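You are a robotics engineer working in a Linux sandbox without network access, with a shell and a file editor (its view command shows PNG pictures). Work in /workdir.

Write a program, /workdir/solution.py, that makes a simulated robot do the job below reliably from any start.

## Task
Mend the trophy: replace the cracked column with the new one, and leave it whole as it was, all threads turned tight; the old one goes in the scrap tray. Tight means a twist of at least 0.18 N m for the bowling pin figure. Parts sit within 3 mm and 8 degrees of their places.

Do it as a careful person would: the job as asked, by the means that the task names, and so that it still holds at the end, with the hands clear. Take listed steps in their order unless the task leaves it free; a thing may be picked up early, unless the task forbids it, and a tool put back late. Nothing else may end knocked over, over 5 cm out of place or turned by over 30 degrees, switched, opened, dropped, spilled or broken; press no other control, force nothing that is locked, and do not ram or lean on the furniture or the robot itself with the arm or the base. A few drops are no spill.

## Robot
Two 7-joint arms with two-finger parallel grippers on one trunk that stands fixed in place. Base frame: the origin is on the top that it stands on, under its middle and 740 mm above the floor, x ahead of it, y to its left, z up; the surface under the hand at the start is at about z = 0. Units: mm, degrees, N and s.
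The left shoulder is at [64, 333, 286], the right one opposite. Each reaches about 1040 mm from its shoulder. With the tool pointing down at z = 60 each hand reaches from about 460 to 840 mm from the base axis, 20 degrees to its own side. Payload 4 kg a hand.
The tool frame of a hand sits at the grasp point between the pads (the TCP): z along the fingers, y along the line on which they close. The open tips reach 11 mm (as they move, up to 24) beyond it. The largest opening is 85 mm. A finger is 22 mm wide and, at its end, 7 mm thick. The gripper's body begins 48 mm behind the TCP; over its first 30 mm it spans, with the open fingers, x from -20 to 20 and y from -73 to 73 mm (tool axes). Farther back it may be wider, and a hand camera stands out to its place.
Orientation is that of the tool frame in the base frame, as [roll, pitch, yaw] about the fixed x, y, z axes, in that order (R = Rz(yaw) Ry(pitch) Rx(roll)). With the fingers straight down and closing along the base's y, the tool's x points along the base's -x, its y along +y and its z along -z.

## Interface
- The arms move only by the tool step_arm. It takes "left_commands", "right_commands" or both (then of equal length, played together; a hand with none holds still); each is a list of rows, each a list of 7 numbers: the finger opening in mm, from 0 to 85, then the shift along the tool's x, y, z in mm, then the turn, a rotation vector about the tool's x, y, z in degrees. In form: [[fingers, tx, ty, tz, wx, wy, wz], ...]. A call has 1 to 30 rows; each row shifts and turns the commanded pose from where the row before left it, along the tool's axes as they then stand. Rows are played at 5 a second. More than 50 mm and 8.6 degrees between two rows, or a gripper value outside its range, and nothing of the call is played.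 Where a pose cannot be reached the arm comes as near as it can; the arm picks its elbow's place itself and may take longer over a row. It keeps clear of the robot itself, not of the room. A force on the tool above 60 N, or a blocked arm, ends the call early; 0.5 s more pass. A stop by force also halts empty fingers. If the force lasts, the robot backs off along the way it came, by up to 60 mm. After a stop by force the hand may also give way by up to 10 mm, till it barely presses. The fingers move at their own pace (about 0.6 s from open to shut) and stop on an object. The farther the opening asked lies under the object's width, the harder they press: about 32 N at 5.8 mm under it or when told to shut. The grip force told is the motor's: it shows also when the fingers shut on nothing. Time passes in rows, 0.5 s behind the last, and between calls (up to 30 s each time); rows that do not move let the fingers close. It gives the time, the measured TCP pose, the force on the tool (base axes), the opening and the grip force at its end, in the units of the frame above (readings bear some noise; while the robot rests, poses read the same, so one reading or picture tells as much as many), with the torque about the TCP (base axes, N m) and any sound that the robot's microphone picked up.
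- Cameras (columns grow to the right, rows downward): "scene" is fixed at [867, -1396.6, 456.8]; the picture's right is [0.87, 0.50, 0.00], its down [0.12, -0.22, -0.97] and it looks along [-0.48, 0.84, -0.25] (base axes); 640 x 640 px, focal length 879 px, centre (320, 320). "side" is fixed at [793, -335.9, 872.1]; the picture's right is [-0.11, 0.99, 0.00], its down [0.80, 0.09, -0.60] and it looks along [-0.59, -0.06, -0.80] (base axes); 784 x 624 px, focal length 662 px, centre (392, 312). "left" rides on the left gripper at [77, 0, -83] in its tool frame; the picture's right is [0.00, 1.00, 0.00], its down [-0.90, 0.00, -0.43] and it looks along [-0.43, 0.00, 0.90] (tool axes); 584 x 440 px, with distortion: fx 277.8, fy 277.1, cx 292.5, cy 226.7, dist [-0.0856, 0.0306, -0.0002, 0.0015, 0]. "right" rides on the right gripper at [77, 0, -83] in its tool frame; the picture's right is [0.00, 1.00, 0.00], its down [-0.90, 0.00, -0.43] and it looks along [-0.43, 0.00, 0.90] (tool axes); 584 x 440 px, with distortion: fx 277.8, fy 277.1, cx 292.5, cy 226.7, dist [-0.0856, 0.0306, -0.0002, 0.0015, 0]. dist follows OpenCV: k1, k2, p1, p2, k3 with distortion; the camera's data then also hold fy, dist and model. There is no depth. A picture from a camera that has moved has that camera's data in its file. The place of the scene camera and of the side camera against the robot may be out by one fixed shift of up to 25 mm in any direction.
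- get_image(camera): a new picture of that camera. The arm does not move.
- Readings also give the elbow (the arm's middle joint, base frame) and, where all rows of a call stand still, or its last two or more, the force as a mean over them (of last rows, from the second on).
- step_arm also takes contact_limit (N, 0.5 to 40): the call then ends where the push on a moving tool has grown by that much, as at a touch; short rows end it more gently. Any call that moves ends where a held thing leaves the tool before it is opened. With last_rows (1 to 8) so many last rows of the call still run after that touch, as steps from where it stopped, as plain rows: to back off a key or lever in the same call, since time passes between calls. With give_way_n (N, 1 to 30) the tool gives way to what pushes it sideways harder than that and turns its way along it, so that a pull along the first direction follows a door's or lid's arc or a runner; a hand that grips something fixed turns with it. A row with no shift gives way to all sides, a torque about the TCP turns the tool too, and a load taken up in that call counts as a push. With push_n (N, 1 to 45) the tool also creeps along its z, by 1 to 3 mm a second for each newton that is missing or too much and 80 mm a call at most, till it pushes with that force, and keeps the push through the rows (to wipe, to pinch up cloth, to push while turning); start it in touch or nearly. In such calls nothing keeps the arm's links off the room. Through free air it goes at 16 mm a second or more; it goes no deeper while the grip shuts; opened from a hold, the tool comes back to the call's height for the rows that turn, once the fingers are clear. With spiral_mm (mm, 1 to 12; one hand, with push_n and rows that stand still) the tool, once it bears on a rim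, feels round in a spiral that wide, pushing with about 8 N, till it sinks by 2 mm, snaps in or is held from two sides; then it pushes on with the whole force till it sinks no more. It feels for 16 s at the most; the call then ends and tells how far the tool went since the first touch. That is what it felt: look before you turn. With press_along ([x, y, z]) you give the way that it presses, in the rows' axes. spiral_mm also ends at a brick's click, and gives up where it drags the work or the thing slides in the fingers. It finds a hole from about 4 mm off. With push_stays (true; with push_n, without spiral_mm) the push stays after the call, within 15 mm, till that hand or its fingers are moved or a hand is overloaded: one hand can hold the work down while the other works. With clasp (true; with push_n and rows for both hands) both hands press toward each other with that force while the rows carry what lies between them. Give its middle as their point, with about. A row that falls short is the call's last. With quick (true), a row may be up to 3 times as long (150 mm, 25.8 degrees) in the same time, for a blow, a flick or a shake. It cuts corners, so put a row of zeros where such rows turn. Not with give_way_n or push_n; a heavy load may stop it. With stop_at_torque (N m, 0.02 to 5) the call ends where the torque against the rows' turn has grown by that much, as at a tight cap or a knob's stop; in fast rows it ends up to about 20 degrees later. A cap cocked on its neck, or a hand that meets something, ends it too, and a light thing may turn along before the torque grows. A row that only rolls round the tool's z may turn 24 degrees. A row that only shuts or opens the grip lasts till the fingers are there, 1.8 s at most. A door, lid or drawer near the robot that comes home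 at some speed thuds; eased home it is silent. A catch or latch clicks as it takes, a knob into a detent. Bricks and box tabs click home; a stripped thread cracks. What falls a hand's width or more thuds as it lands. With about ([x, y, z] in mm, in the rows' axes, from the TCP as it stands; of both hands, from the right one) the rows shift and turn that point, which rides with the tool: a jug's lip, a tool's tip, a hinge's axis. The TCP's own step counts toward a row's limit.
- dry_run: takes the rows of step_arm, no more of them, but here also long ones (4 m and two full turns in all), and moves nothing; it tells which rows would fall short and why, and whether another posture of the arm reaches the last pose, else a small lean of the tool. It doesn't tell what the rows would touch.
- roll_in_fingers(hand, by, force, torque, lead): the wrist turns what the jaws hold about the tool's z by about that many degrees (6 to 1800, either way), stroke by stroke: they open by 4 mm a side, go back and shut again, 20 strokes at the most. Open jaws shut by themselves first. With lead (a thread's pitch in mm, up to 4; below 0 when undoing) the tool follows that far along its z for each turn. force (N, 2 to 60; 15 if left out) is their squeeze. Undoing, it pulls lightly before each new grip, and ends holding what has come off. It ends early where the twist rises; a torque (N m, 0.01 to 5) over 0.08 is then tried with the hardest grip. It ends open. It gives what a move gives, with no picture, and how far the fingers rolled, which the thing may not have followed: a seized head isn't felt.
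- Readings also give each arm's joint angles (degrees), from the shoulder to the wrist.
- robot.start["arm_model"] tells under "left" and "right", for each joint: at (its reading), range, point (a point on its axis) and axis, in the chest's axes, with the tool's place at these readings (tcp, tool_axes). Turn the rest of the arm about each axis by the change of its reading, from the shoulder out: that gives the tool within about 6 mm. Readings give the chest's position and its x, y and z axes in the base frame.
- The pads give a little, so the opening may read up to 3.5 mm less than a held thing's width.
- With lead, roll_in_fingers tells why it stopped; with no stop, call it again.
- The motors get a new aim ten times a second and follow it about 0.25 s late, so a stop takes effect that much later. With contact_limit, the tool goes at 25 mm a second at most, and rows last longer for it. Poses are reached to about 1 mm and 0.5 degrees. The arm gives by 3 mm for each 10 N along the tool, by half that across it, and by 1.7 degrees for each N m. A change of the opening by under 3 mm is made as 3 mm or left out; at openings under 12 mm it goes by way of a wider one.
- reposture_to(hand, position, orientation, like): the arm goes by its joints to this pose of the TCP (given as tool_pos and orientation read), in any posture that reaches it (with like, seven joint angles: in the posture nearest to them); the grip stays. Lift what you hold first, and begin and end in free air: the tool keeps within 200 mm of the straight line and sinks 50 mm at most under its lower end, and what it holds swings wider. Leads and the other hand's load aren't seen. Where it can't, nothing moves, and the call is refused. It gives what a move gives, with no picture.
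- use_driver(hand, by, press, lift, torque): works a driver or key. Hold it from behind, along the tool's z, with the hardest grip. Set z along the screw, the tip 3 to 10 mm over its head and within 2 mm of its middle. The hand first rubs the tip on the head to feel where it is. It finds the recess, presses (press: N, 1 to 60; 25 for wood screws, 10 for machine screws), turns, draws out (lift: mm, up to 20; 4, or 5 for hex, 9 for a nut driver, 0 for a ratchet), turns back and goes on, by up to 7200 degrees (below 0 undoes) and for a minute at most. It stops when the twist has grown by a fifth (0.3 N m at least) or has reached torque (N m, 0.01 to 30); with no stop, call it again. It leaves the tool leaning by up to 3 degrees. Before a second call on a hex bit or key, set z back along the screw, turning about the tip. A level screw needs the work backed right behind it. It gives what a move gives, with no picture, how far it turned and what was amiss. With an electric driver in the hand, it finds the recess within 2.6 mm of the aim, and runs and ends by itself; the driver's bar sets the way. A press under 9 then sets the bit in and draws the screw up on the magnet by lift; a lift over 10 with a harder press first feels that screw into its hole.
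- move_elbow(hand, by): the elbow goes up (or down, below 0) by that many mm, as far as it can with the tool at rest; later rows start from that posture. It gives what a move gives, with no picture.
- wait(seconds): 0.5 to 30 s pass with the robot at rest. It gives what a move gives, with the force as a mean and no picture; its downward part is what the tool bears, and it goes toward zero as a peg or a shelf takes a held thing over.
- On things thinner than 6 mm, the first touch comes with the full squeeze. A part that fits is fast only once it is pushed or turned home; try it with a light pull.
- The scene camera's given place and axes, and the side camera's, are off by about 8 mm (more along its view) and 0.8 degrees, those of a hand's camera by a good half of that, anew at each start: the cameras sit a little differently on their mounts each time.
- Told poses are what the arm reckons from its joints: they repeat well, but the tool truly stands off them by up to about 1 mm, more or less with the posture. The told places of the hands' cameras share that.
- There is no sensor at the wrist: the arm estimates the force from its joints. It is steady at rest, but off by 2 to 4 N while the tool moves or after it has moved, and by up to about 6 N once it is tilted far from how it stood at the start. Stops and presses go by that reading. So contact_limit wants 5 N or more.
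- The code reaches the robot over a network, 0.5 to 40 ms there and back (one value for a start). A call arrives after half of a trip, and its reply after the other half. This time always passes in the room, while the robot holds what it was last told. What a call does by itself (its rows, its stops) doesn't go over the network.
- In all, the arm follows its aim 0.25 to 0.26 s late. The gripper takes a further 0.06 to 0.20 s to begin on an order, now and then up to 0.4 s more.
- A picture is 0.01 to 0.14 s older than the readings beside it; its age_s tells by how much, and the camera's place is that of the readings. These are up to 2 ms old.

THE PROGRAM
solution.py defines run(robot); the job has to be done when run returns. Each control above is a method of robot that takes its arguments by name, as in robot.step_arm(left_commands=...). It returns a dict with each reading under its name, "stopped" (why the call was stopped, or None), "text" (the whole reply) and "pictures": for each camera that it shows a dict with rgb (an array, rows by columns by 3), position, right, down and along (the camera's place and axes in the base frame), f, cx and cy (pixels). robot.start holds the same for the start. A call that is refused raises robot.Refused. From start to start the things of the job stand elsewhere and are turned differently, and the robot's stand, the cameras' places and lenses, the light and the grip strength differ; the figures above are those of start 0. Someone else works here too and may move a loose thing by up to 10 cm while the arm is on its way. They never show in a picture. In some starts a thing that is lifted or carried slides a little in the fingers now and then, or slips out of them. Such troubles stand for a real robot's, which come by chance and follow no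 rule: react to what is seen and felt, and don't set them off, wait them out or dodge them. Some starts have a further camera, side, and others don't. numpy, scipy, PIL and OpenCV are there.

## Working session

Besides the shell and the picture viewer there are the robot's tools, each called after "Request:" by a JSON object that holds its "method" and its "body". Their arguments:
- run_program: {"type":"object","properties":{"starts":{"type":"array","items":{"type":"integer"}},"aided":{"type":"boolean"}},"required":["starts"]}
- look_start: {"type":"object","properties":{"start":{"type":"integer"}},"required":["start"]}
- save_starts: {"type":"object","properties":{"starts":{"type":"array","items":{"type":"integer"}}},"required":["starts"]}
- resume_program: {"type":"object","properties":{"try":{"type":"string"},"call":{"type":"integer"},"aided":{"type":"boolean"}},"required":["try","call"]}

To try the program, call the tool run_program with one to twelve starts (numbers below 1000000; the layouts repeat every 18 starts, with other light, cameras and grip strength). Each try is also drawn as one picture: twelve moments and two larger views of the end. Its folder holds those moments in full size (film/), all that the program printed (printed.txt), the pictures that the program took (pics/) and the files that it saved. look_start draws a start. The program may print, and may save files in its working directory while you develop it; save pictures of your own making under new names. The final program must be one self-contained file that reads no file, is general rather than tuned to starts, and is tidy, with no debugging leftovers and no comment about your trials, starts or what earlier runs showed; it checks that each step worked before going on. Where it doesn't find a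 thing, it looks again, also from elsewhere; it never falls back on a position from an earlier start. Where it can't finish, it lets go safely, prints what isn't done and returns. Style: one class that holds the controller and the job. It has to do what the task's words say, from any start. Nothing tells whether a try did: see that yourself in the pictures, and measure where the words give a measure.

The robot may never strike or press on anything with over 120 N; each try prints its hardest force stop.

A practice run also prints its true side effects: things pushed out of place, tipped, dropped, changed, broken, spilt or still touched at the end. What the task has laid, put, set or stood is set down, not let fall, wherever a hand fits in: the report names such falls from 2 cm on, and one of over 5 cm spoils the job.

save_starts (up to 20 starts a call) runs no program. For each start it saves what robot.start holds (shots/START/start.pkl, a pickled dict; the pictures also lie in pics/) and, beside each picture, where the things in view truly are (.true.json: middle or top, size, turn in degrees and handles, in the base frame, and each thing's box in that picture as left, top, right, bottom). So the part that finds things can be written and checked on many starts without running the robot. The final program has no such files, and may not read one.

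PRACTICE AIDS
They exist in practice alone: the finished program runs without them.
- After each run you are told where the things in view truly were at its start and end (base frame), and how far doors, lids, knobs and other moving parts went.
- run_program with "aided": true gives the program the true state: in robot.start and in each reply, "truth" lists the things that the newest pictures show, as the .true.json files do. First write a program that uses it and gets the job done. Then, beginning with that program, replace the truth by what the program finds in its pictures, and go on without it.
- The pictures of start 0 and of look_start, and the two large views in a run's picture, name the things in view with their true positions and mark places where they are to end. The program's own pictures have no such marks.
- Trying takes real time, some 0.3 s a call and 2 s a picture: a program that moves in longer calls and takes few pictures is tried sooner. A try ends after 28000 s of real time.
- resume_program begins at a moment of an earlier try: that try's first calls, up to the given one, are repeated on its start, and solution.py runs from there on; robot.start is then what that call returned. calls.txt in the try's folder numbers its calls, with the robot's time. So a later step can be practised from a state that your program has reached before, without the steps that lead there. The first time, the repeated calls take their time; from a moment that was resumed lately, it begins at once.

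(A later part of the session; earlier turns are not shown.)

```bash
cd /workdir && cat parts/10_head.py parts/20_body.py parts/30_things.py
```

```text
"""Mend the bowling trophy: swap its cracked column for the new one.

The figure is unscrewed; figure, riser and tier are lifted off the rod and set aside; the cracked
column goes into the scrap tray; the new column, tier and riser go over the rod, and the figure is
screwed tight.

Units are mm, degrees, N and N m. A pose is a 4 x 4 matrix in the base frame; a thing's own frame
sits in the middle of its foot. A hand's *state* is (bearing, radius, height, spin, tilt): its TCP in
cylinder coordinates round its own arm, the heading of its camera side against that bearing, and
the lean of its fingers toward the camera side.
"""
import heapq
from collections import Counter, namedtuple
from contextlib import suppress
from itertools import product

import cv2
import numpy as np
from scipy.spatial.transform import Rotation

HANDS = ("left", "right")
UP = np.array([0.0, 0.0, 1.0])

# ------------------------------------------------------------------------------------- geometry


def frame(position=(0, 0, 0), yaw=0.0, pitch=0.0, roll=0.0):
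    """Pose, or array of poses, from a position and angles about the fixed x, y, z axes."""
    angles = np.stack(np.broadcast_arrays(roll, pitch, yaw), -1)
    shape = np.broadcast_shapes(angles.shape[:-1], np.shape(position)[:-1])
    pose = np.broadcast_to(np.eye(4), shape + (4, 4)).copy()
    turn = Rotation.from_euler("xyz", angles.reshape(-1, 3), degrees=True).as_matrix()
    pose[..., :3, :3] = turn.reshape(angles.shape[:-1] + (3, 3))
    pose[..., :3, 3] = position
    return pose


def nudge(step):
    """Pose from a shift and a rotation vector."""
    pose = np.eye(4)
    pose[:3, :3] = Rotation.from_rotvec(step[3:], degrees=True).as_matrix()
    pose[:3, 3] = step[:3]
    return pose


def step_between(a, b):
    """Shift and rotation vector that lead from pose a to pose b, in the axes of a."""
    change = np.linalg.inv(a) @ b
    turn = Rotation.from_matrix(change[..., :3, :3]).as_rotvec(degrees=True)
    return np.concatenate([change[..., :3, 3], turn], -1)


def apply(pose, points):
    return np.asarray(points, float) @ np.swapaxes(pose[..., :3, :3], -1, -2) + pose[..., None, :3, 3]


def shifted(pose, shift):
    pose = pose.copy()
    pose[..., :3, 3] += shift
    return pose


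def dot(a, b):
    return np.einsum("...i,...i", a, b)


def length(vectors):
    return np.sqrt(dot(vectors, vectors))


def wrap(angle, period=360):
    return (angle + period / 2) % period - period / 2


def heading(vector):
    return np.degrees(np.arctan2(vector[..., 1], vector[..., 0]))


def direction(angle):
    angle = np.radians(angle)
    return np.stack([np.cos(angle), np.sin(angle), 0 * angle], -1)


def lean(pose):
    """Angle between a thing's axis and the vertical."""
    return np.degrees(np.arccos(np.clip(pose[2, 2], -1, 1)))


def grid(*axes):
    return np.stack(np.meshgrid(*axes, indexing="ij"), -1).reshape(-1, len(axes)).astype(float)


def chain(start, end, radius, count):
    """Balls (x, y, z, radius) along a line, or along each of an array of lines."""
    centres = np.moveaxis(np.linspace(np.asarray(start, float), np.asarray(end, float), count), 0, -2)
    return np.concatenate([centres, np.full(centres.shape[:-1] + (1,), float(radius))], -1)


def carried(pose, balls):
    centres = apply(pose, balls[:, :3])
    return np.concatenate([centres, np.broadcast_to(balls[:, 3:], centres.shape[:-1] + (1,))], -1)


def gap_between(a, b):
    """Least distance between two sets of balls, for each leading index."""
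    squares = (a[..., :3] ** 2).sum(-1)[..., :, None] + (b[..., :3] ** 2).sum(-1)[..., None, :]
    squares = squares - 2 * a[..., :3] @ np.swapaxes(b[..., :3], -1, -2)
    return (np.sqrt(np.maximum(squares, 0)) - a[..., :, None, 3] - b[..., None, :, 3]).min((-1, -2))


def block_distance(points, pose, half, is_round):
    """Signed distance of points from a box, or from a cylinder round the pose's z."""
    local = np.abs((points - pose[:3, 3]) @ pose[:3, :3])
    if is_round:
        excess = np.stack([np.hypot(local[..., 0], local[..., 1]) - half[0], local[..., 2] - half[2]], -1)
    else:
        excess = local - half
    return length(np.maximum(excess, 0)) + np.minimum(excess.max(-1), 0)


# ------------------------------------------------------------------------------------ the robot

UPPER_ARM, FOREARM, WRIST_TO_TCP = 420.8, 314.3, 309.5
SPIN_LIMIT = 130            # beyond this the arm swings its elbow to spare the last joint
ROBOT_MARGIN = 16           # the arm refuses to come nearer to the robot itself
WALL_MARGIN = 35

MAST = np.vstack([[[0, 0, 15, 52], [0, 0, 65, 45]], chain([40, 0, 112], [-80, 0, 112], 30, 5),
                  chain([0, 0, 130], [-155, 0, 690], 21, 24), chain([-155, 0, 690], [-150, 0, 850], 26, 6),
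                  chain([-110, -50, 845], [-110, 50, 845], 55, 3)])
HAND_BODY = np.vstack([chain([0, 0, -250], [0, 0, -105], 42, 5), chain([52, -30, -150], [52, 30, -150], 20, 3),
                       [[55, 0, -100, 14], [80, 0, -90, 21], [-48, 0, -100, 24]],
                       chain([0, -45, -72], [0, 45, -72], 24, 4)])


def finger_reach(opening):
    """How far the finger tips stand beyond the TCP at an opening."""
    return 11 + np.sqrt(57.15 ** 2 - (opening / 2 - 5) ** 2) - 43.1


def hand_balls(opening):
    tip, side = finger_reach(opening), opening / 2
    finger = [[x, side + 4, tip - z, 5] for x in (-6, 6) for z in (5, 14, 23)]
    finger += [[0, side + 11, tip - 38, 15], [0, side / 2 + 34, tip - 58, 17]]
    return np.vstack([HAND_BODY, finger, np.array(finger) * [1, -1, 1, 1]])


def pedestal_balls(shoulder):
    return np.vstack([chain(shoulder * [1, 1, 0] + 20 * UP, shoulder - 45 * UP, 47, 7), [[*shoulder, 50]]])


def arm_balls(shoulder, elbow, wrist, bearing):
    """The moving links: first two balls of the shoulder, then the upper arm, elbow, forearm and wrist."""
    across = direction(bearing + 90)
    return np.concatenate([chain(shoulder - 24 * across, shoulder + 24 * across, 48, 2),
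                           chain(shoulder + (elbow - shoulder) / 8, elbow, 48, 8),
                           chain(elbow - 25 * across, elbow + 25 * across, 48, 2),
                           chain(elbow + (wrist - elbow) / 6, wrist, 43, 6),
                           chain(wrist - 25 * across, wrist + 25 * across, 38, 2)], -2)


def posture(shoulder, poses):
    """Elbow-up posture for tool poses: the arm's balls, its elbow, its joints, and the degrees they can spare."""
    wrist = poses[..., :3, 3] - WRIST_TO_TCP * poses[..., :3, 2]
    out = wrist - shoulder
    bearing, span = heading(out), length(out)

    def corner(a, b, c):
        return np.degrees(np.arccos(np.clip((a * a + b * b - c * c) / (2 * a * b), -1, 1)))

    bend = 180 - corner(UPPER_ARM, FOREARM, span)
    rise = np.degrees(np.arccos(out[..., 2] / span)) - corner(UPPER_ARM, span, FOREARM)
    elbow = shoulder + UPPER_ARM * frame(yaw=bearing, pitch=rise)[..., :3, 2]
    turn = np.swapaxes(frame(yaw=bearing, pitch=rise + bend)[..., :3, :3], -1, -2) @ poses[..., :3, :3] * [-1, -1, 1]
    twist = heading(turn[..., :2, 2])
    flex = np.degrees(np.arccos(np.clip(turn[..., 2, 2], -1, 1)))
    roll = heading(turn[..., 2, :2] * [-1, 1])
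    spare = np.min([165 - abs(bearing), (bend - 12) / 2, 3 * (143 - bend), 110 - abs(twist), flex - 15, 114 - flex,
                    2 * (SPIN_LIMIT + 3 - abs(roll))], 0)
    joints = np.stack([bearing, rise, 0 * rise, bend, -twist, flex, -roll], -1)
    return arm_balls(shoulder, elbow, wrist, bearing), elbow, joints, spare


# ----------------------------------------------------------------------------------- the things

ROD_TOP, ROD_SHOULDER, RING_TOP, TRAY_FLOOR = 173.0, 155.7, 42.0, 4.0
THREAD_PITCH, THREAD_TURNS = 1.0, 6.0
TIGHT, TWIST_DOUBT = 0.18, 0.13     # the twist asked for, and how far one reading of it may be out
STIFF, STUCK = 0.14, 0.35           # twists that call for short strokes, and that end a long one
PRESS = 1.5                 # the hand sinks by this for a stroke, to keep the base from turning along
TOUCH = 6                   # the least push that the arm feels for sure

# name: (width where it is gripped, height)
PARTS = {"figure": (27.0, 92.0), "riser": (40.0, 28.0), "tier": (56.0, 16.0),
         "cracked column": (42.0, 75.0), "new column": (42.0, 75.0)}
SEATS = {"figure": 161.0, "riser": 133.0, "tier": 117.0, "cracked column": RING_TOP, "new column": RING_TOP}
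WHOLE = ["new column", "tier", "riser", "figure"]      # what the rod is to bear, from below

# name: the turn about its axis after which a thing that is not round looks the same again
PERIODS = {"leaflet": 360, "tray": 180, "base": 90, "tier": 90}
# name: the leans at which a round part may come to rest
RESTS = {"figure": [0, 98], "riser": [0, 90, 121, 180], "cracked column": [0, 90], "new column": [0, 90]}
RIGHTING_LEAN = 40          # the riser rights itself when it is let go at this lean

LEAFLET_BOARD = frame([0, -96, 0], roll=-30)

# name: [(pose of a block's middle, half sizes, round or not)]
BLOCKS = {
    "base": [(frame([0, 0, 17]), (52.5, 52.5, 17), False), (frame([0, 0, 38]), (27, 27, 4), True),
             (frame([0, 0, 104]), (3, 3, 69), True)],
    "tray": [(frame([0, 0, 17.5]), (70, 60, 17.5), False)],
    "leaflet": [(LEAFLET_BOARD @ frame([0, 55, 153]), (210, 55, 153), False)],
    "figure": [(frame([0, 0, 46]), (17, 17, 46), True)],
    "riser": [(frame([0, 0, 14]), (20, 20, 14), True)],
    "tier": [(frame([0, 0, 8]), (28, 28, 8), False)],
    "cracked column": [(frame([0, 0, 37.5]), (22, 22, 37.5), True)],
    "new column": [(frame([0, 0, 37.5]), (22, 22, 37.5), True)],
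}


def load_balls(name):
    """Balls that cover a part."""
    _, (radius, _, half_height), is_round = BLOCKS[name][0]
    if is_round:
        inset = min(radius / 2, half_height)
        return chain([0, 0, inset], [0, 0, 2 * half_height - inset], radius + 2, 4)
    return np.c_[grid([-19, 0, 19], [-19, 0, 19], [half_height]), np.full(9, 13)]


def symmetries(name):
    """The turns about its axis that leave a thing as it is."""
    return frame(yaw=np.arange(0, 360, PERIODS.get(name, 15)))


def opening_for(name):
    return PARTS[name][0] + 18


def grips_deep(name, tilt):
    """The rod must pass the palm, so a column is held deep only by a hand that leans enough."""
    return not name.endswith("column") or abs(tilt) >= 30


def upright_grasp(name, tilt):
    """Pose of the tool in a part's frame, tilted from the part's axis, with the camera toward the part's x."""
    if name == "figure":
        height, inset = (38, 7) if tilt else (42, 15.4)
    elif name.endswith("column"):
        height, inset = (56, 15) if grips_deep(name, tilt) else (70.5, 7)
    else:
        height, inset = np.interp(abs(tilt), [0, 40, 70, 110], [10, 16, 16, 10]), 7
    return frame([0, 0, height], 0, -tilt, 180) @ frame([0, 0, inset - finger_reach(PARTS[name][0])])


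Hold = namedtuple("Hold", "hand grasp merit")
Plan = namedtuple("Plan", "hand grasp place where")
```

```bash
cd /workdir && cat parts/40_vision.py
```

```text
# --------------------------------------------------------------------------------------- vision

WHITE, GOLD, BLUE, RED, GREEN = range(5)
FOUND, SURE = 0.65, 0.92    # merits of a match: the share of its edges borne out plus the contrast of its colours

ROUND = direction(np.arange(0, 360, 11.25))[:, :2]
SQUARE = np.array([[1.0, 1], [-1, 1], [-1, -1], [1, -1]])
TRAY_RIM = np.vstack([corner * [60, 50] + 10 * direction(90 * k + np.arange(0, 91, 30))[:, :2]
                      for k, corner in enumerate(SQUARE)]) / 70

# A solid is a cross-section scaled along a profile of (radius, height), from the foot's middle to the top's.
Solid = namedtuple("Solid", "colour section profile pose", defaults=[np.eye(4)])
Edges = namedtuple("Edges", "point stretch normals sharp colour")
View = namedtuple("View", "pose lens rgb tints robot")
Fit = namedtuple("Fit", "pose mount found sought")       # with the pixels of edge that were found and sought
Match = namedtuple("Match", "merit pose")
Table = namedtuple("Table", "points from_edge from_things")

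COLUMN = [Solid(BLUE, ROUND, [(0, 0), (21, 0), (21, 75), (3.5, 75), (3.5, 60)]),
          Solid(GOLD, ROUND, [(20.9, 1.8), (21.3, 1.8), (21.3, 8.3), (20.9, 8.3)]),
          Solid(GOLD, ROUND, [(20.9, 67), (21.3, 67), (21.3, 73.2), (20.9, 73.2)])]
SOLIDS = {
    "base": [Solid(WHITE, SQUARE, [(0, 0), (52.3, 0), (52.3, 34), (0, 34)]),
             Solid(GOLD, ROUND, [(0, 34), (27, 34), (27, 38.6), (22, 42), (0, 42)]),
             Solid(WHITE, ROUND[::2], [(2.9, 42), (2.9, 172), (2.1, 173), (0, 173)])],
    "tray": [Solid(RED, TRAY_RIM, [(0, 0), (69, 0), (69.5, 35), (66.5, 35), (65, 4), (0, 4)])],
    "leaflet": [Solid(WHITE, SQUARE * [1, 0.005], [(0, 0), (210, 0), (210, 306), (0, 306)], LEAFLET_BOARD),
                Solid(WHITE, SQUARE * [1, 0.455], [(0, 0), (210, 0), (210, 1), (0, 1)])],
    "tier": [Solid(WHITE, SQUARE, [(0, 0), (27.9, 0), (27.9, 16), (3.5, 16), (3.5, 0)])],
    "riser": [Solid(GOLD, ROUND, [(0, 0), (19.9, 0), (20, 7), (19.4, 13.8), (15.9, 21.4), (12.2, 28),
                                  (3.5, 28), (3.5, 10)])],
    "figure": [Solid(GOLD, ROUND, [(0, 0), (16.9, 0), (16.9, 14), (15, 17.4), (7.4, 17.4), (11, 26), (12.7, 36),
                                   (12.4, 44), (9.9, 53.7), (6.1, 62.7), (4.9, 70.8), (5.9, 78), (6.8, 84),
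                                   (5.6, 89), (3.4, 91.4), (0, 92)])],
    "cracked column": COLUMN, "new column": COLUMN,
}


def resting(name, angle):
    """Pose of a thing that leans by an angle and touches the table, with its middle over the origin."""
    radii, heights = np.array(SOLIDS[name][0].profile).T
    cosine, sine, _ = direction(angle)
    return frame([-heights.max() / 2 * sine, 0, (radii * sine - heights * cosine).max()], pitch=angle)


def unit(vectors):
    return vectors / length(vectors)[..., None]


def ramp(values, low, high):
    return np.clip((values - low) / (high - low), 0, 1)


def solid_edges(solid):
    """Points along the convex edges of a solid's mesh, each with the normals of the two faces that meet there."""
    radii, heights = np.array(solid.profile, float).T
    corners = np.dstack([radii[:, None, None] * solid.section, heights[:, None] + np.zeros(len(solid.section))])
    corners = apply(solid.pose, corners)
    onward = np.roll(corners, -1, 1)
    normals = unit(np.cross(onward[:-1] - corners[1:], onward[1:] - corners[:-1]))
    rims = np.stack([corners[1:-1], onward[1:-1] - corners[1:-1], normals[1:], normals[:-1]], -2)
    ribs = np.stack([corners[:-1], corners[1:] - corners[:-1], np.roll(normals, 1, 1), normals], -2)
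    edges = np.vstack([rims.reshape(-1, 4, 3), ribs.reshape(-1, 4, 3)])
    edges = edges[(np.cross(edges[:, 2], edges[:, 3]) * edges[:, 1]).sum(-1) > 1e-3]
    counts = np.ceil(length(edges[:, 1]) / (2.5 + radii.max() / 15)).astype(int)
    share = np.concatenate([(np.arange(count) + 0.5) / count for count in counts])[:, None]
    start, span, one, other = np.moveaxis(np.repeat(edges, counts, 0), 1, 0)
    return Edges(start + share * span, span / np.repeat(counts, counts)[:, None], np.stack([one, other], 1),
                 (one * other).sum(-1) < 0.75, np.full(len(share), solid.colour))


def edges_of(solids):
    return Edges(*map(np.concatenate, zip(*map(solid_edges, solids))))


def within(solid, points):
    """Which points lie well inside a solid."""
    local = apply(np.linalg.inv(solid.pose), points)
    radii, heights = np.array(solid.profile, float).T
    outer = slice(heights.argmax() + 1)
    radius = np.interp(local[..., 2], heights[outer], radii[outer])
    flat = abs(local[..., :2]) / solid.section.max(0)
    spread = flat.max(-1) if len(solid.section) == 4 else length(flat)
    return (spread < radius - 0.7) & (local[..., 2] > heights[0] + 0.3) & (local[..., 2] < heights.max() - 0.3)


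def project(view, points):
    """Pixel coordinates of points; those outside the picture are not a number."""
    fx, fy, cx, cy, k1, k2, p1, p2, k3 = view.lens
    x, y, z = np.moveaxis((points - view.pose[:3, 3]) @ view.pose[:3, :3], -1, 0)
    x, y = x / np.maximum(z, 1), y / np.maximum(z, 1)
    square = x * x + y * y
    gain = 1 + square * (k1 + square * (k2 + square * k3))
    column = cx + fx * (x * gain + 2 * p1 * x * y + p2 * (square + 2 * x * x))
    row = cy + fy * (y * gain + 2 * p2 * x * y + p1 * (square + 2 * y * y))
    height, width = view.rgb.shape[:2]
    inside = (z > 10) & (column > 1) & (column < width - 2) & (row > 1) & (row < height - 2)
    return np.where(inside[..., None], np.stack([column, row], -1), np.nan)


def tint_at(view, points, colour):
    """How much the picture has a colour at some points; not a number where it does not show them."""
    pixels = project(view, points)
    column, row = np.moveaxis(np.nan_to_num(pixels + 0.5).astype(int), -1, 0)
    return view.tints[row, column, colour] + 0 * pixels[..., 0]


def tints_of(rgb):
    """How white, gold, blue, red and green each pixel is, judged against the table's green."""
    logs = np.log(cv2.GaussianBlur(rgb, (0, 0), 0.8) + 4)
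    red, light, blue = logs[..., 0] - logs[..., 1], logs[..., 1], logs[..., 2] - logs[..., 1]
    table = (abs(red + blue + 0.33) < 0.18) & (abs(red - blue - 0.13) < 0.25) & (light > 4)
    red, light, blue = (plane - np.median(np.append(plane[table], usual))
                        for plane, usual in ((red, -0.07), (light, 4.9), (blue, -0.2)))
    gold, bluish, reddish = ramp(-blue, 0.12, 0.35), ramp(blue - red, 0.15, 0.4), ramp(red, 0.35, 0.55)
    plain = (1 - gold) * (1 - bluish) * (1 - reddish) * ramp(light, -0.9, -0.6)
    pale = ramp(red + np.maximum(blue, 0) / 2, 0.07, 0.14)
    return np.dstack([plain * pale, gold, bluish, reddish * (1 - gold), plain * (1 - pale)])


def outline(view, edges, poses, creases=False):
    """The edge points that a view shows of a thing at each of some poses, unless something hides them.

    Gives the index of the pose and of the point, its place, the way outward across the picture (as long as
    one pixel), the length of edge that it stands for in pixels, and whether it is on the silhouette.
    """
    eyes = (np.linalg.inv(poses) @ view.pose[:, 3])[:, :3]
    one, other = (eyes @ normals.T > dot(normals, edges.point) for normals in np.moveaxis(edges.normals, 1, 0))
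    which, index = np.nonzero((one != other) | (creases & edges.sharp & one))
    sight = eyes[which] - edges.point[index]
    across = np.cross(edges.stretch[index], unit(sight))
    pixel = length(sight) / view.lens[0]
    outward = unit(across) * np.copysign(pixel, dot(across, edges.normals.sum(1)[index]))[:, None]
    points, outward = (dot(poses[which, :3, :3], vectors[:, None]) for vectors in (edges.point[index], outward))
    return which, index, points + poses[which, :3, 3], outward, length(across) / pixel, (one != other)[which, index]


def contrast(views, edges, poses, reach):
    """How well a thing's colours stand out along its outline at each pose, `reach` mm to either side."""
    gain, total = np.zeros((2, len(poses)))
    for view in views:
        for first in range(0, len(poses), 200):
            which, index, points, outward, size, _ = outline(view, edges, poses[first:first + 200])
            inner, outer = (tint_at(view, points + side * unit(outward), edges.colour[index]) for side in (-reach, reach))
            gain += np.bincount(first + which, np.nan_to_num(size * (inner - outer)), len(poses))
            total += np.bincount(first + which, size * np.isfinite(inner - outer), len(poses))
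    return gain / (total + 0.3 * total.max(initial=0) + 1)


def best_poses(views, solids, poses, step, turn):
    """Of poses that are `step` mm and `turn` degrees apart, the few that suit the colours best, narrowed down."""
    edges, chosen = edges_of(solids), []
    middles = np.array([apply(solid.pose, [[0, 0, np.mean(solid.profile, 0)[1]]])[0] for solid in solids])
    points, colours = apply(poses, middles), [solid.colour for solid in solids]
    hints = np.array([tint_at(view, points, colours) - tint_at(view, points, GREEN) for view in views])
    hints = np.nansum(hints, (0, 2)) / (np.isfinite(hints).sum((0, 2)) + 1)
    order = np.argsort(-hints)[:9_000_000 // len(edges.point)]
    poses = poses[order[hints[order] > 0]]
    scores = contrast(views, Edges(*(field[::3] for field in edges)), poses, 0.7 * step)
    while len(chosen) < 4 + step / 5 and scores.max(initial=0) > 0.03:
        best = poses[scores.argmax()]
        scores[(length(poses[:, :3, 3] - best[:3, 3]) < 2 * step) & (dot(poses[:, :3, 1], best[:3, 1]) > 0.5)] = 0
        for share in (1 / 2, 1 / 4, 1 / 8)[:int(np.log2(step / 2))]:
            near = varied(best, share * step * np.array([0, -1, 1]), share * np.unique([0, -turn, turn]))
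            best = near[contrast(views, edges, near, max(share * step, 5)).argmax()]
        chosen.append(best)
    return chosen


def varied(pose, shifts, turns):
    """A pose shifted along the table and turned about the vertical in all the ways given."""
    steps = grid(shifts, shifts, turns)
    return frame(pose[:3, 3] + steps * [1, 1, 0], steps[:, 2]) @ shifted(pose, -pose[:3, 3])


def hidden(view, points, solids):
    """Which points lie behind the robot or behind one of some solids."""
    way = unit(view.pose[:3, 3] - points)
    distance = length(view.pose[:3, 3] - points)[:, None]
    along = np.clip(((view.robot[:, :3] - points[:, None]) * way[:, None]).sum(-1), 0, distance)
    behind = (length(points[:, None] + along[..., None] * way[:, None] - view.robot[:, :3]) < view.robot[:, 3]).any(1)
    rays = points[:, None] + np.minimum(np.r_[1.5, 3:270:4], distance)[..., None] * way[:, None]
    for solid in solids:
        behind |= within(solid, rays).any(1)
    return behind


def find_edges(view, points, outward, colours, border, reach):
    """Seek the picture's edge within `reach` pixels across each point: its offset, and how clear it is."""
    offsets = np.arange(-reach - 2, reach + 2.1, 0.5)
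    line = points[:, None] + offsets[:, None] * outward[:, None]
    pixels = np.nan_to_num(project(view, line)).astype(np.float32)
    rgb = cv2.remap(view.rgb, pixels, None, cv2.INTER_LINEAR)
    slope = length(rgb[:, 5:-3] - rgb[:, 3:-5]) / (rgb[:, 4:-4].mean(-1) + 60)
    tint = np.nan_to_num(tint_at(view, line, colours[:, None]))
    merit = slope * (0.3 + np.maximum(tint[:, :-8] - tint[:, 8:], 0) * border[:, None])
    merit *= np.exp(-(offsets[4:-4] / reach) ** 2 / 2)
    peaks = (slope[:, 1:-1] >= slope[:, :-2]) & (slope[:, 1:-1] > slope[:, 2:])
    best = (merit[:, 1:-1] * peaks).argmax(1)
    before, peak, after = np.take_along_axis(slope, best[:, None] + np.arange(3), 1).T
    shift = np.clip((before - after) / np.minimum(before - 2 * peak + after, -1e-6) / 4, -0.25, 0.25)
    return offsets[best + 5] + shift, ramp(peak, 0.03, 0.12) * peaks.any(1)


def moved(solids, pose):
    return [solid._replace(pose=pose @ solid.pose) for solid in solids]


def support(*fits):
    return sum(fit.found for fit in fits) / (sum(fit.sought for fit in fits) + 30)


def finest(matches):
    return max(matches, key=lambda match: match.merit, default=Match(0, np.eye(4)))


def fit_edges(views, solids, pose, doubt, screens, reach=6, mount_doubt=(0,) * 6):
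    """Move a thing, and with `mount_doubt` the camera, until its edges lie on those of the pictures.

    `doubt` is how far it may be out in each shift and turn.
    """
    edges, start, mount = edges_of(solids), pose, np.eye(4)
    scale = np.r_[doubt, mount_doubt] * np.tile([1, 1, 1] + [np.radians(1)] * 3, 2)
    for reach in (reach, reach, max(reach / 2, 3), 3, 2, 2):
        rows, offsets, weights, sizes = [], [], [], []
        for view in views:
            view = view._replace(pose=view.pose @ mount)
            _, index, points, outward, size, border = outline(view, edges, pose[None], reach <= 3)
            shown = np.isfinite(project(view, points + (reach + 2) * outward) + project(view, points - (reach + 2) * outward))[:, 0]
            shown[shown] = ~hidden(view, points[shown], screens + moved(solids, pose))
            if shown.any():
                points, outward, size = points[shown], outward[shown], np.minimum(size[shown], 4)
                offset, clear = find_edges(view, points, outward, edges.colour[index[shown]], border[shown], reach)
                per_mm = outward / length(outward)[:, None] ** 2
                rows.append(np.hstack([sign * vectors @ body[:3, :3] for sign, body in ((1, pose), (-1, view.pose))
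                                       for vectors in (per_mm, np.cross(points - body[:3, 3], per_mm))]))
                offsets, weights, sizes = offsets + [offset], weights + [clear * size], sizes + [size]
        if not rows:
            return Fit(start, np.eye(4), 0, 0)
        rows, offsets, weights = np.vstack(rows) * scale, np.concatenate(offsets), np.concatenate(weights)
        so_far = np.r_[step_between(start, pose), step_between(np.eye(4), mount)] / np.maximum(np.r_[doubt, mount_doubt], 1e-6)
        step = np.zeros(12)
        for spread in np.geomspace(reach / 2, max(reach / 6, 0.5), 6):
            weighted = rows.T * weights / (1 + ((offsets - rows @ step) / spread) ** 2) ** 2 / 12
            step = np.linalg.solve(weighted @ rows + np.eye(12), weighted @ offsets - so_far)
        change = step * np.r_[doubt, mount_doubt]
        pose, mount = pose @ nudge(change[:6]), mount @ nudge(change[6:])
    return Fit(pose, mount, weights @ (abs(offsets - rows @ step) < 0.9), np.concatenate(sizes).sum())
```

```bash
cd /workdir && cat parts/50_control.py
```

```text
class Setback(RuntimeError):
    """A step went wrong in a way that may be made good by looking again and trying anew."""


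class TrophyMender:
    """Drives both arms, keeps track of the things on the table, and does the job."""

    def __init__(self, robot):
        self.robot = robot
        self.reading = robot.start
        self.random = np.random.default_rng(0)
        chest = np.array(robot.start["chest position"])
        self.shoulder, self.first_joint_sense = {}, {}
        for hand in HANDS:
            model = robot.start["arm_model"][hand]
            self.shoulder[hand] = chest + [*model["point"][0][:2], model["point"][1][2]]
            self.first_joint_sense[hand] = np.sign(model["axis"][0][2])
        self.opening = dict.fromkeys(HANDS, 85.0)
        self.aim = {hand: self.tool(hand) for hand in HANDS}     # the commanded poses
        self.fixtures = np.vstack([MAST] + [pedestal_balls(self.shoulder[hand]) for hand in HANDS])
        self.stack = ["cracked column", "tier", "riser", "figure"]      # what is on the rod
        self.things = {name: frame([0, 0, SEATS[name] if name in self.stack else 0]) for name in BLOCKS}
        self.load = {}              # hand: (name, pose of the part in the tool frame)
        self.lost = set(BLOCKS) - set(self.stack)       # things that have to be searched for
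        self.unseated = set()       # parts that have fallen or jammed, and are to be set down anew
        self.wall = None            # (normal toward the robot, offset)
        self.table = None
        self.mount = {}             # hand: correction to the told pose of its camera
        self.working = HANDS[0]     # the hand that was used last
        self.turns_out = 0.0        # how far the figure has been turned off its seat
        self.tight = True

    # --------------------------------------------------------------------------------- readings

    def call(self, control, **arguments):
        try:
            reply = getattr(self.robot, control)(**arguments)
        except self.robot.Refused as refusal:
            raise Setback(f"{control} was refused ({refusal})") from refusal
        if "clock" in reply:
            self.reading = reply
        return reply

    def sense(self, hand, name):
        return np.array(self.reading[f"{hand}_{name}"])

    def tool(self, hand):
        return frame(self.sense(hand, "tool_pos"), *self.sense(hand, "orientation")[::-1])

    @staticmethod
    def other(hand):
        return HANDS[1 - HANDS.index(hand)]

    def poses_of(self, hand, states):
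        bearing, radius, height, spin, tilt = np.moveaxis(np.asarray(states, float), -1, 0)
        position = self.shoulder[hand] * [1, 1, 0] + direction(bearing) * radius[..., None] + height[..., None] * UP
        return frame(position, bearing + spin, -tilt, 180)

    def states_of(self, hand, poses):
        out = poses[..., :3, 3] - self.shoulder[hand] * [1, 1, 0]
        yaw = heading(poses[..., :3, 1]) + 90
        tilt = np.degrees(np.arctan2(poses[..., 2, 0], -poses[..., 2, 2]))
        return np.stack([heading(out), length(out[..., :2]), out[..., 2], wrap(yaw - heading(out)), tilt], -1)

    def state(self, hand):
        """The hand's state, with its spin counted the way that its last joint is wound."""
        state = self.states_of(hand, self.tool(hand))
        wound = self.first_joint_sense[hand] * self.sense(hand, "joint angles")[6]
        state[3] = wound + wrap(state[3] - wound)
        return state

    # -------------------------------------------------------------------------------- clearance

    def balls_now(self, hand):
        tool, shoulder = self.tool(hand), self.shoulder[hand]
        bearing = self.first_joint_sense[hand] * self.sense(hand, "joint angles")[0]
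        arm = arm_balls(shoulder, self.sense(hand, "elbow"), tool[:3, 3] - WRIST_TO_TCP * tool[:3, 2], bearing)
        return np.vstack([arm, carried(tool, hand_balls(self.opening[hand]))])

    def balls_at(self, hand, poses):
        return np.concatenate([posture(self.shoulder[hand], poses)[0], carried(poses, hand_balls(85))], -2)

    def standing(self):
        """The poses of the things that are neither lifted nor lost."""
        gone = [name for name, _ in self.load.values()] + [part for name in self.lost for part in self.group(name)]
        return {name: pose for name, pose in self.things.items() if name not in gone}

    def room(self, balls, skip=()):
        """Least distance from the things on the table, for each set of balls."""
        least = np.full(balls.shape[:-2], np.inf)
        for name, pose in self.standing().items():
            if name not in skip:
                for middle, half, is_round in BLOCKS[name]:
                    distance = block_distance(balls[..., :3], pose @ middle, np.array(half), is_round)
                    least = np.minimum(least, (distance - balls[..., 3]).min(-1))
        return least

    def slack(self, hand, poses, opening=85.0, load=None, skip=(), avoid=None, margin=5.0):
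        """How much a hand can spare at each pose: in reach, from the robot, the wall and the things.

        The other arm counts as it stands, unless `avoid` gives the balls to take in its stead.
        """
        shoulder = self.shoulder[hand]
        arm, _, _, spare = posture(shoulder, poses)
        gripper = carried(poses, hand_balls(85))
        end = carried(poses, hand_balls(opening))
        spare = np.where((end[..., 2] - end[..., 3]).min(-1) < 0, -1, 2 * spare)
        if load is not None:
            held = carried(poses @ load[1], load_balls(load[0]))
            end, gripper = np.concatenate([end, held], -2), np.concatenate([gripper, held], -2)
        avoid = self.balls_now(self.other(hand)) if avoid is None else avoid
        fixed = np.vstack([MAST, pedestal_balls(self.shoulder[self.other(hand)]), avoid])
        moving = np.concatenate([arm, gripper], -2)
        robot = np.min([gap_between(moving, fixed), gap_between(gripper, pedestal_balls(shoulder)),
                        gap_between(gripper, arm[..., :8, :])], 0)
        least = [spare, robot - ROBOT_MARGIN, self.room(end, skip) - margin, self.room(arm[..., 10:, :]) - 25]
        if self.wall is not None:
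            normal, offset = self.wall
            least.append((moving[..., :3] @ normal - offset - moving[..., 3]).min(-1) - WALL_MARGIN)
        return np.min(least, 0)

    # ----------------------------------------------------------------------------------- motion

    def rows(self, hand, poses):
        steps = step_between(np.concatenate([self.aim[hand][None], poses[:-1]]), poses)
        return np.c_[np.full(len(steps), self.opening[hand]), steps].tolist()

    def play(self, hand, rows, **limits):
        """Play rows; returns why they were stopped, or None."""
        for first in range(0, len(rows), 30):
            stopped = self.call("step_arm", **{f"{hand}_commands": rows[first:first + 30]}, **limits)["stopped"]
            self.follow(hand, rows[first:first + 30], stopped)
            if hand in self.load and ("left the tool" in (stopped or "") or self.sense(hand, "finger_gap") < 8.5):
                self.note_slip(hand)
            if stopped:
                return stopped
        return None

    def note_slip(self, hand):
        """The load has fallen, and may have knocked away whatever stood loose below."""
        name, held = self.load.pop(hand)
        self.things[name] = self.tool(hand) @ held
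        self.lose(name)
        self.unseated.add(name)
        self.lost |= {other for other, pose in self.things.items() if other not in self.stack + ["base", "leaflet"]
                      and length((pose - self.things[name])[:2, 3]) < 150}
        self.set_fingers(hand, opening_for(name))
        raise Setback(f"the {name} has slipped out of the {hand} hand")

    def lose(self, name):
        self.stack = [part for part in self.stack if part != name]
        self.lost.add(name)

    def follow(self, hand, rows, stopped):
        """Keep count of the commanded pose. Each move ends a little off it, so readings are only blended in."""
        aim = self.aim[hand]
        for row in rows:
            aim = aim @ nudge(np.array(row[1:]))
        if stopped or self.miss(hand, aim) > 3:
            self.aim[hand] = self.tool(hand)
        elif np.any(np.array(rows)[:, 1:]):
            self.aim[hand] = aim @ nudge(0.25 * step_between(aim, self.tool(hand)))

    def miss(self, hand, pose):
        """How far the hand is from a pose; a degree counts as 3 mm."""
        step = step_between(self.tool(hand), pose)
        return max(length(step[:3]), 3 * length(step[3:]))

    def slide(self, hand, pose, pace=25.0, **limits):
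        """Go straight to a pose, by `pace` mm a row; returns why the move was stopped, or None."""
        start = self.aim[hand]
        step = step_between(start, pose)
        count = int(max(length(step[:3]) / pace, length(step[3:]) / 8)) + 1
        poses = np.array([start @ nudge(step * (row + 1) / count) for row in range(count)])
        stopped = self.play(hand, self.rows(hand, poses), **limits)
        if not stopped and self.miss(hand, pose) > 6:
            raise Setback(f"the {hand} hand fell short of its aim")
        return stopped

    def settle(self, hand, pose):
        if length(step_between(self.aim[hand], pose) * [1, 1, 0.5, 2, 2, 1]) > 0.7:
            self.slide(hand, pose)

    def set_fingers(self, hand, opening):
        self.opening[hand] = float(opening)
        self.play(hand, [[self.opening[hand], 0, 0, 0, 0, 0, 0]])

    def sample_leg(self, hand, a, b, pace):
        """States from a (left out) to b, about `pace` mm of any part of the hand apart."""
        change = abs(b - a)
        sweep = np.radians(change[0]) * (max(a[1], b[1]) + 100) + length(change[1:3]) + 1.7 * change[3] + 4 * change[4]
        return np.linspace(a, b, int(sweep / pace) + 2)[1:]

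    def route(self, hand, goal, tries):
        """States of a free way to the goal, or None; later tries keep farther off and use more way points."""
        start, load = self.state(hand), self.load.get(hand)
        opening = PARTS[load[0]][0] if load else self.opening[hand]

        def slack(states):
            return self.slack(hand, self.poses_of(hand, states), opening, load, margin=22) - 4 - 5 * (tries % 3)

        def effort(a, b):
            change = abs(b - a)
            return 30 + max(np.hypot(np.radians(change[0]) * (a[1] + b[1]) / 2, length(change[1:3])),
                            4 * change[3], 5 * change[4]) + change[2] / 4

        nodes = []
        for height in max(start[2], goal[2]) + np.array([0, 40, 90, 150, 220, 300]):
            for state in (start, goal, (start + goal) / 2):
                nodes += [[*state[:2], height, *state[3:]], [state[0], np.clip(state[1], 300, 560), height, *state[3:]]]
            nodes += [[*start[:2], height, *goal[3:]], [*goal[:2], height, *start[3:]]]
        low, high = min(start[0], goal[0]) - 40, max(start[0], goal[0]) + 40
        nodes = np.vstack([nodes, self.random.uniform([low, 200, 150, -120, -25], [high, 650, 560, 120, 25],
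                                                      (120 * (1 + tries), 5))])
        nodes = np.vstack([start, goal, nodes[slack(nodes) >= 0]])
        floor = np.minimum(slack(nodes), 1) - 1.5
        queue, came_from = [(0.0, 0.0, 0, 0)], {}
        for _ in range(2500):
            if not queue:
                break
            _, cost, node, parent = heapq.heappop(queue)
            if node in came_from:
                continue
            if node != parent:
                leg = self.sample_leg(hand, nodes[parent], nodes[node], 15)
                ramp = np.arange(1, len(leg) + 1)
                allowed = np.minimum(np.minimum(floor[parent] + 0.3 * ramp, floor[node] + 0.3 * ramp[::-1] - 0.3), -0.5)
                if (slack(leg) < allowed).any():
                    continue
            came_from[node] = parent
            if node == 1:
                way = [1]
                while way[0] != 0:
                    way.insert(0, came_from[way[0]])
                return nodes[way]
            for onward in range(1, len(nodes)):
                if onward not in came_from:
                    so_far = cost + effort(nodes[node], nodes[onward])
                    heapq.heappush(queue, (so_far + 1.5 * effort(nodes[onward], goal), so_far, onward, node))
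        return None

    def leg_poses(self, hand, a, b, pace):
        """One pose for each row of a leg, eased in and out."""
        dense = self.poses_of(hand, np.linspace(a, b, 41))
        steps = step_between(dense[:-1], dense[1:])
        rows = 40 * max(length(steps[:, :3]).max() / pace, length(steps[:, 3:]).max() / 8.0)
        speeds = np.r_[0.5, np.ones(max(int(np.ceil(rows)) - 1, 0)), 0.5]
        return self.poses_of(hand, a + np.outer(np.cumsum(speeds) / speeds.sum(), b - a))

    def travel(self, hand, pose):
        """Bring the hand to a pose in free air, round whatever is in the way."""
        goal = self.states_of(hand, pose)
        pose = self.poses_of(hand, goal)
        for tries in range(6):
            way = self.route(hand, goal, tries)
            if way is None:
                continue
            pace = 30 if hand in self.load else 45
            poses = np.concatenate([self.leg_poses(hand, a, b, pace) for a, b in zip(way[:-1], way[1:])])
            coarse = poses[::-1][::len(poses) // 30 + 1][::-1]
            if "fall short" in self.call("dry_run", **{f"{hand}_commands": self.rows(hand, coarse)})["text"]:
                self.raise_elbow(hand)
                continue
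            stopped = self.play(hand, self.rows(hand, poses))
            if stopped:
                raise Setback(f"the {hand} hand was stopped on its way ({stopped})")
            if self.miss(hand, pose) < 6:
                self.raise_elbow(hand)
                return
        raise Setback(f"the {hand} hand finds no free way")

    def raise_elbow(self, hand):
        """Bring an elbow that has swung aside back to where the plans expect it."""
        elbow = posture(self.shoulder[hand], self.tool(hand))[1]
        if length(elbow - self.sense(hand, "elbow")) > 90:
            self.call("move_elbow", hand=hand, by=float(elbow[2] - self.sense(hand, "elbow")[2] + 10))

    def untwist(self, hand):
        """Bring an arm whose hand is high in free air into the posture that the plans expect."""
        if abs(self.sense(hand, "joint angles")[2]) > 20:
            joints = posture(self.shoulder[hand], self.tool(hand))[2]
            joints[::2] *= self.first_joint_sense[hand]
            with suppress(Setback):
                self.call("reposture_to", hand=hand, position=self.sense(hand, "tool_pos").tolist(),
                          orientation=self.sense(hand, "orientation").tolist(), like=joints.tolist())
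            self.aim[hand] = self.tool(hand)

    def make_way(self, hand, poses):
        """Park the other arm clear of this hand at the given poses, and of the way between them."""
        idle = self.other(hand)
        states = self.states_of(hand, poses)
        states = np.vstack([self.sample_leg(hand, a, b, 120) for a, b in zip(np.vstack([self.state(hand), states]), states)])
        swept = self.balls_at(hand, self.poses_of(hand, np.vstack([states, states + [0, 0, 100, 0, 0]]))).reshape(-1, 4)
        exact = self.balls_at(hand, poses).reshape(-1, 4)

        def merit(balls):
            return np.minimum(gap_between(balls, exact), 30) * 4 + np.minimum(gap_between(balls[..., 5:, :], swept), 70)

        spots = grid(np.arange(-150, 151, 15), [260, 400, 520], [400, 560], [0], [0])
        spots = spots[self.slack(idle, self.poses_of(idle, spots), margin=40) > 5]
        merits = np.array([merit(balls) for balls in self.balls_at(idle, self.poses_of(idle, spots))])
        gain = merits - merit(self.balls_now(idle))
        order = np.argsort(0.1 * abs(spots[:, 0] - self.state(idle)[0]) - gain)
        for best in order[gain[order] > 20][:8]:
            if self.route(idle, spots[best], 0) is not None:
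                self.travel(idle, self.poses_of(idle, spots[best]))
                break
```

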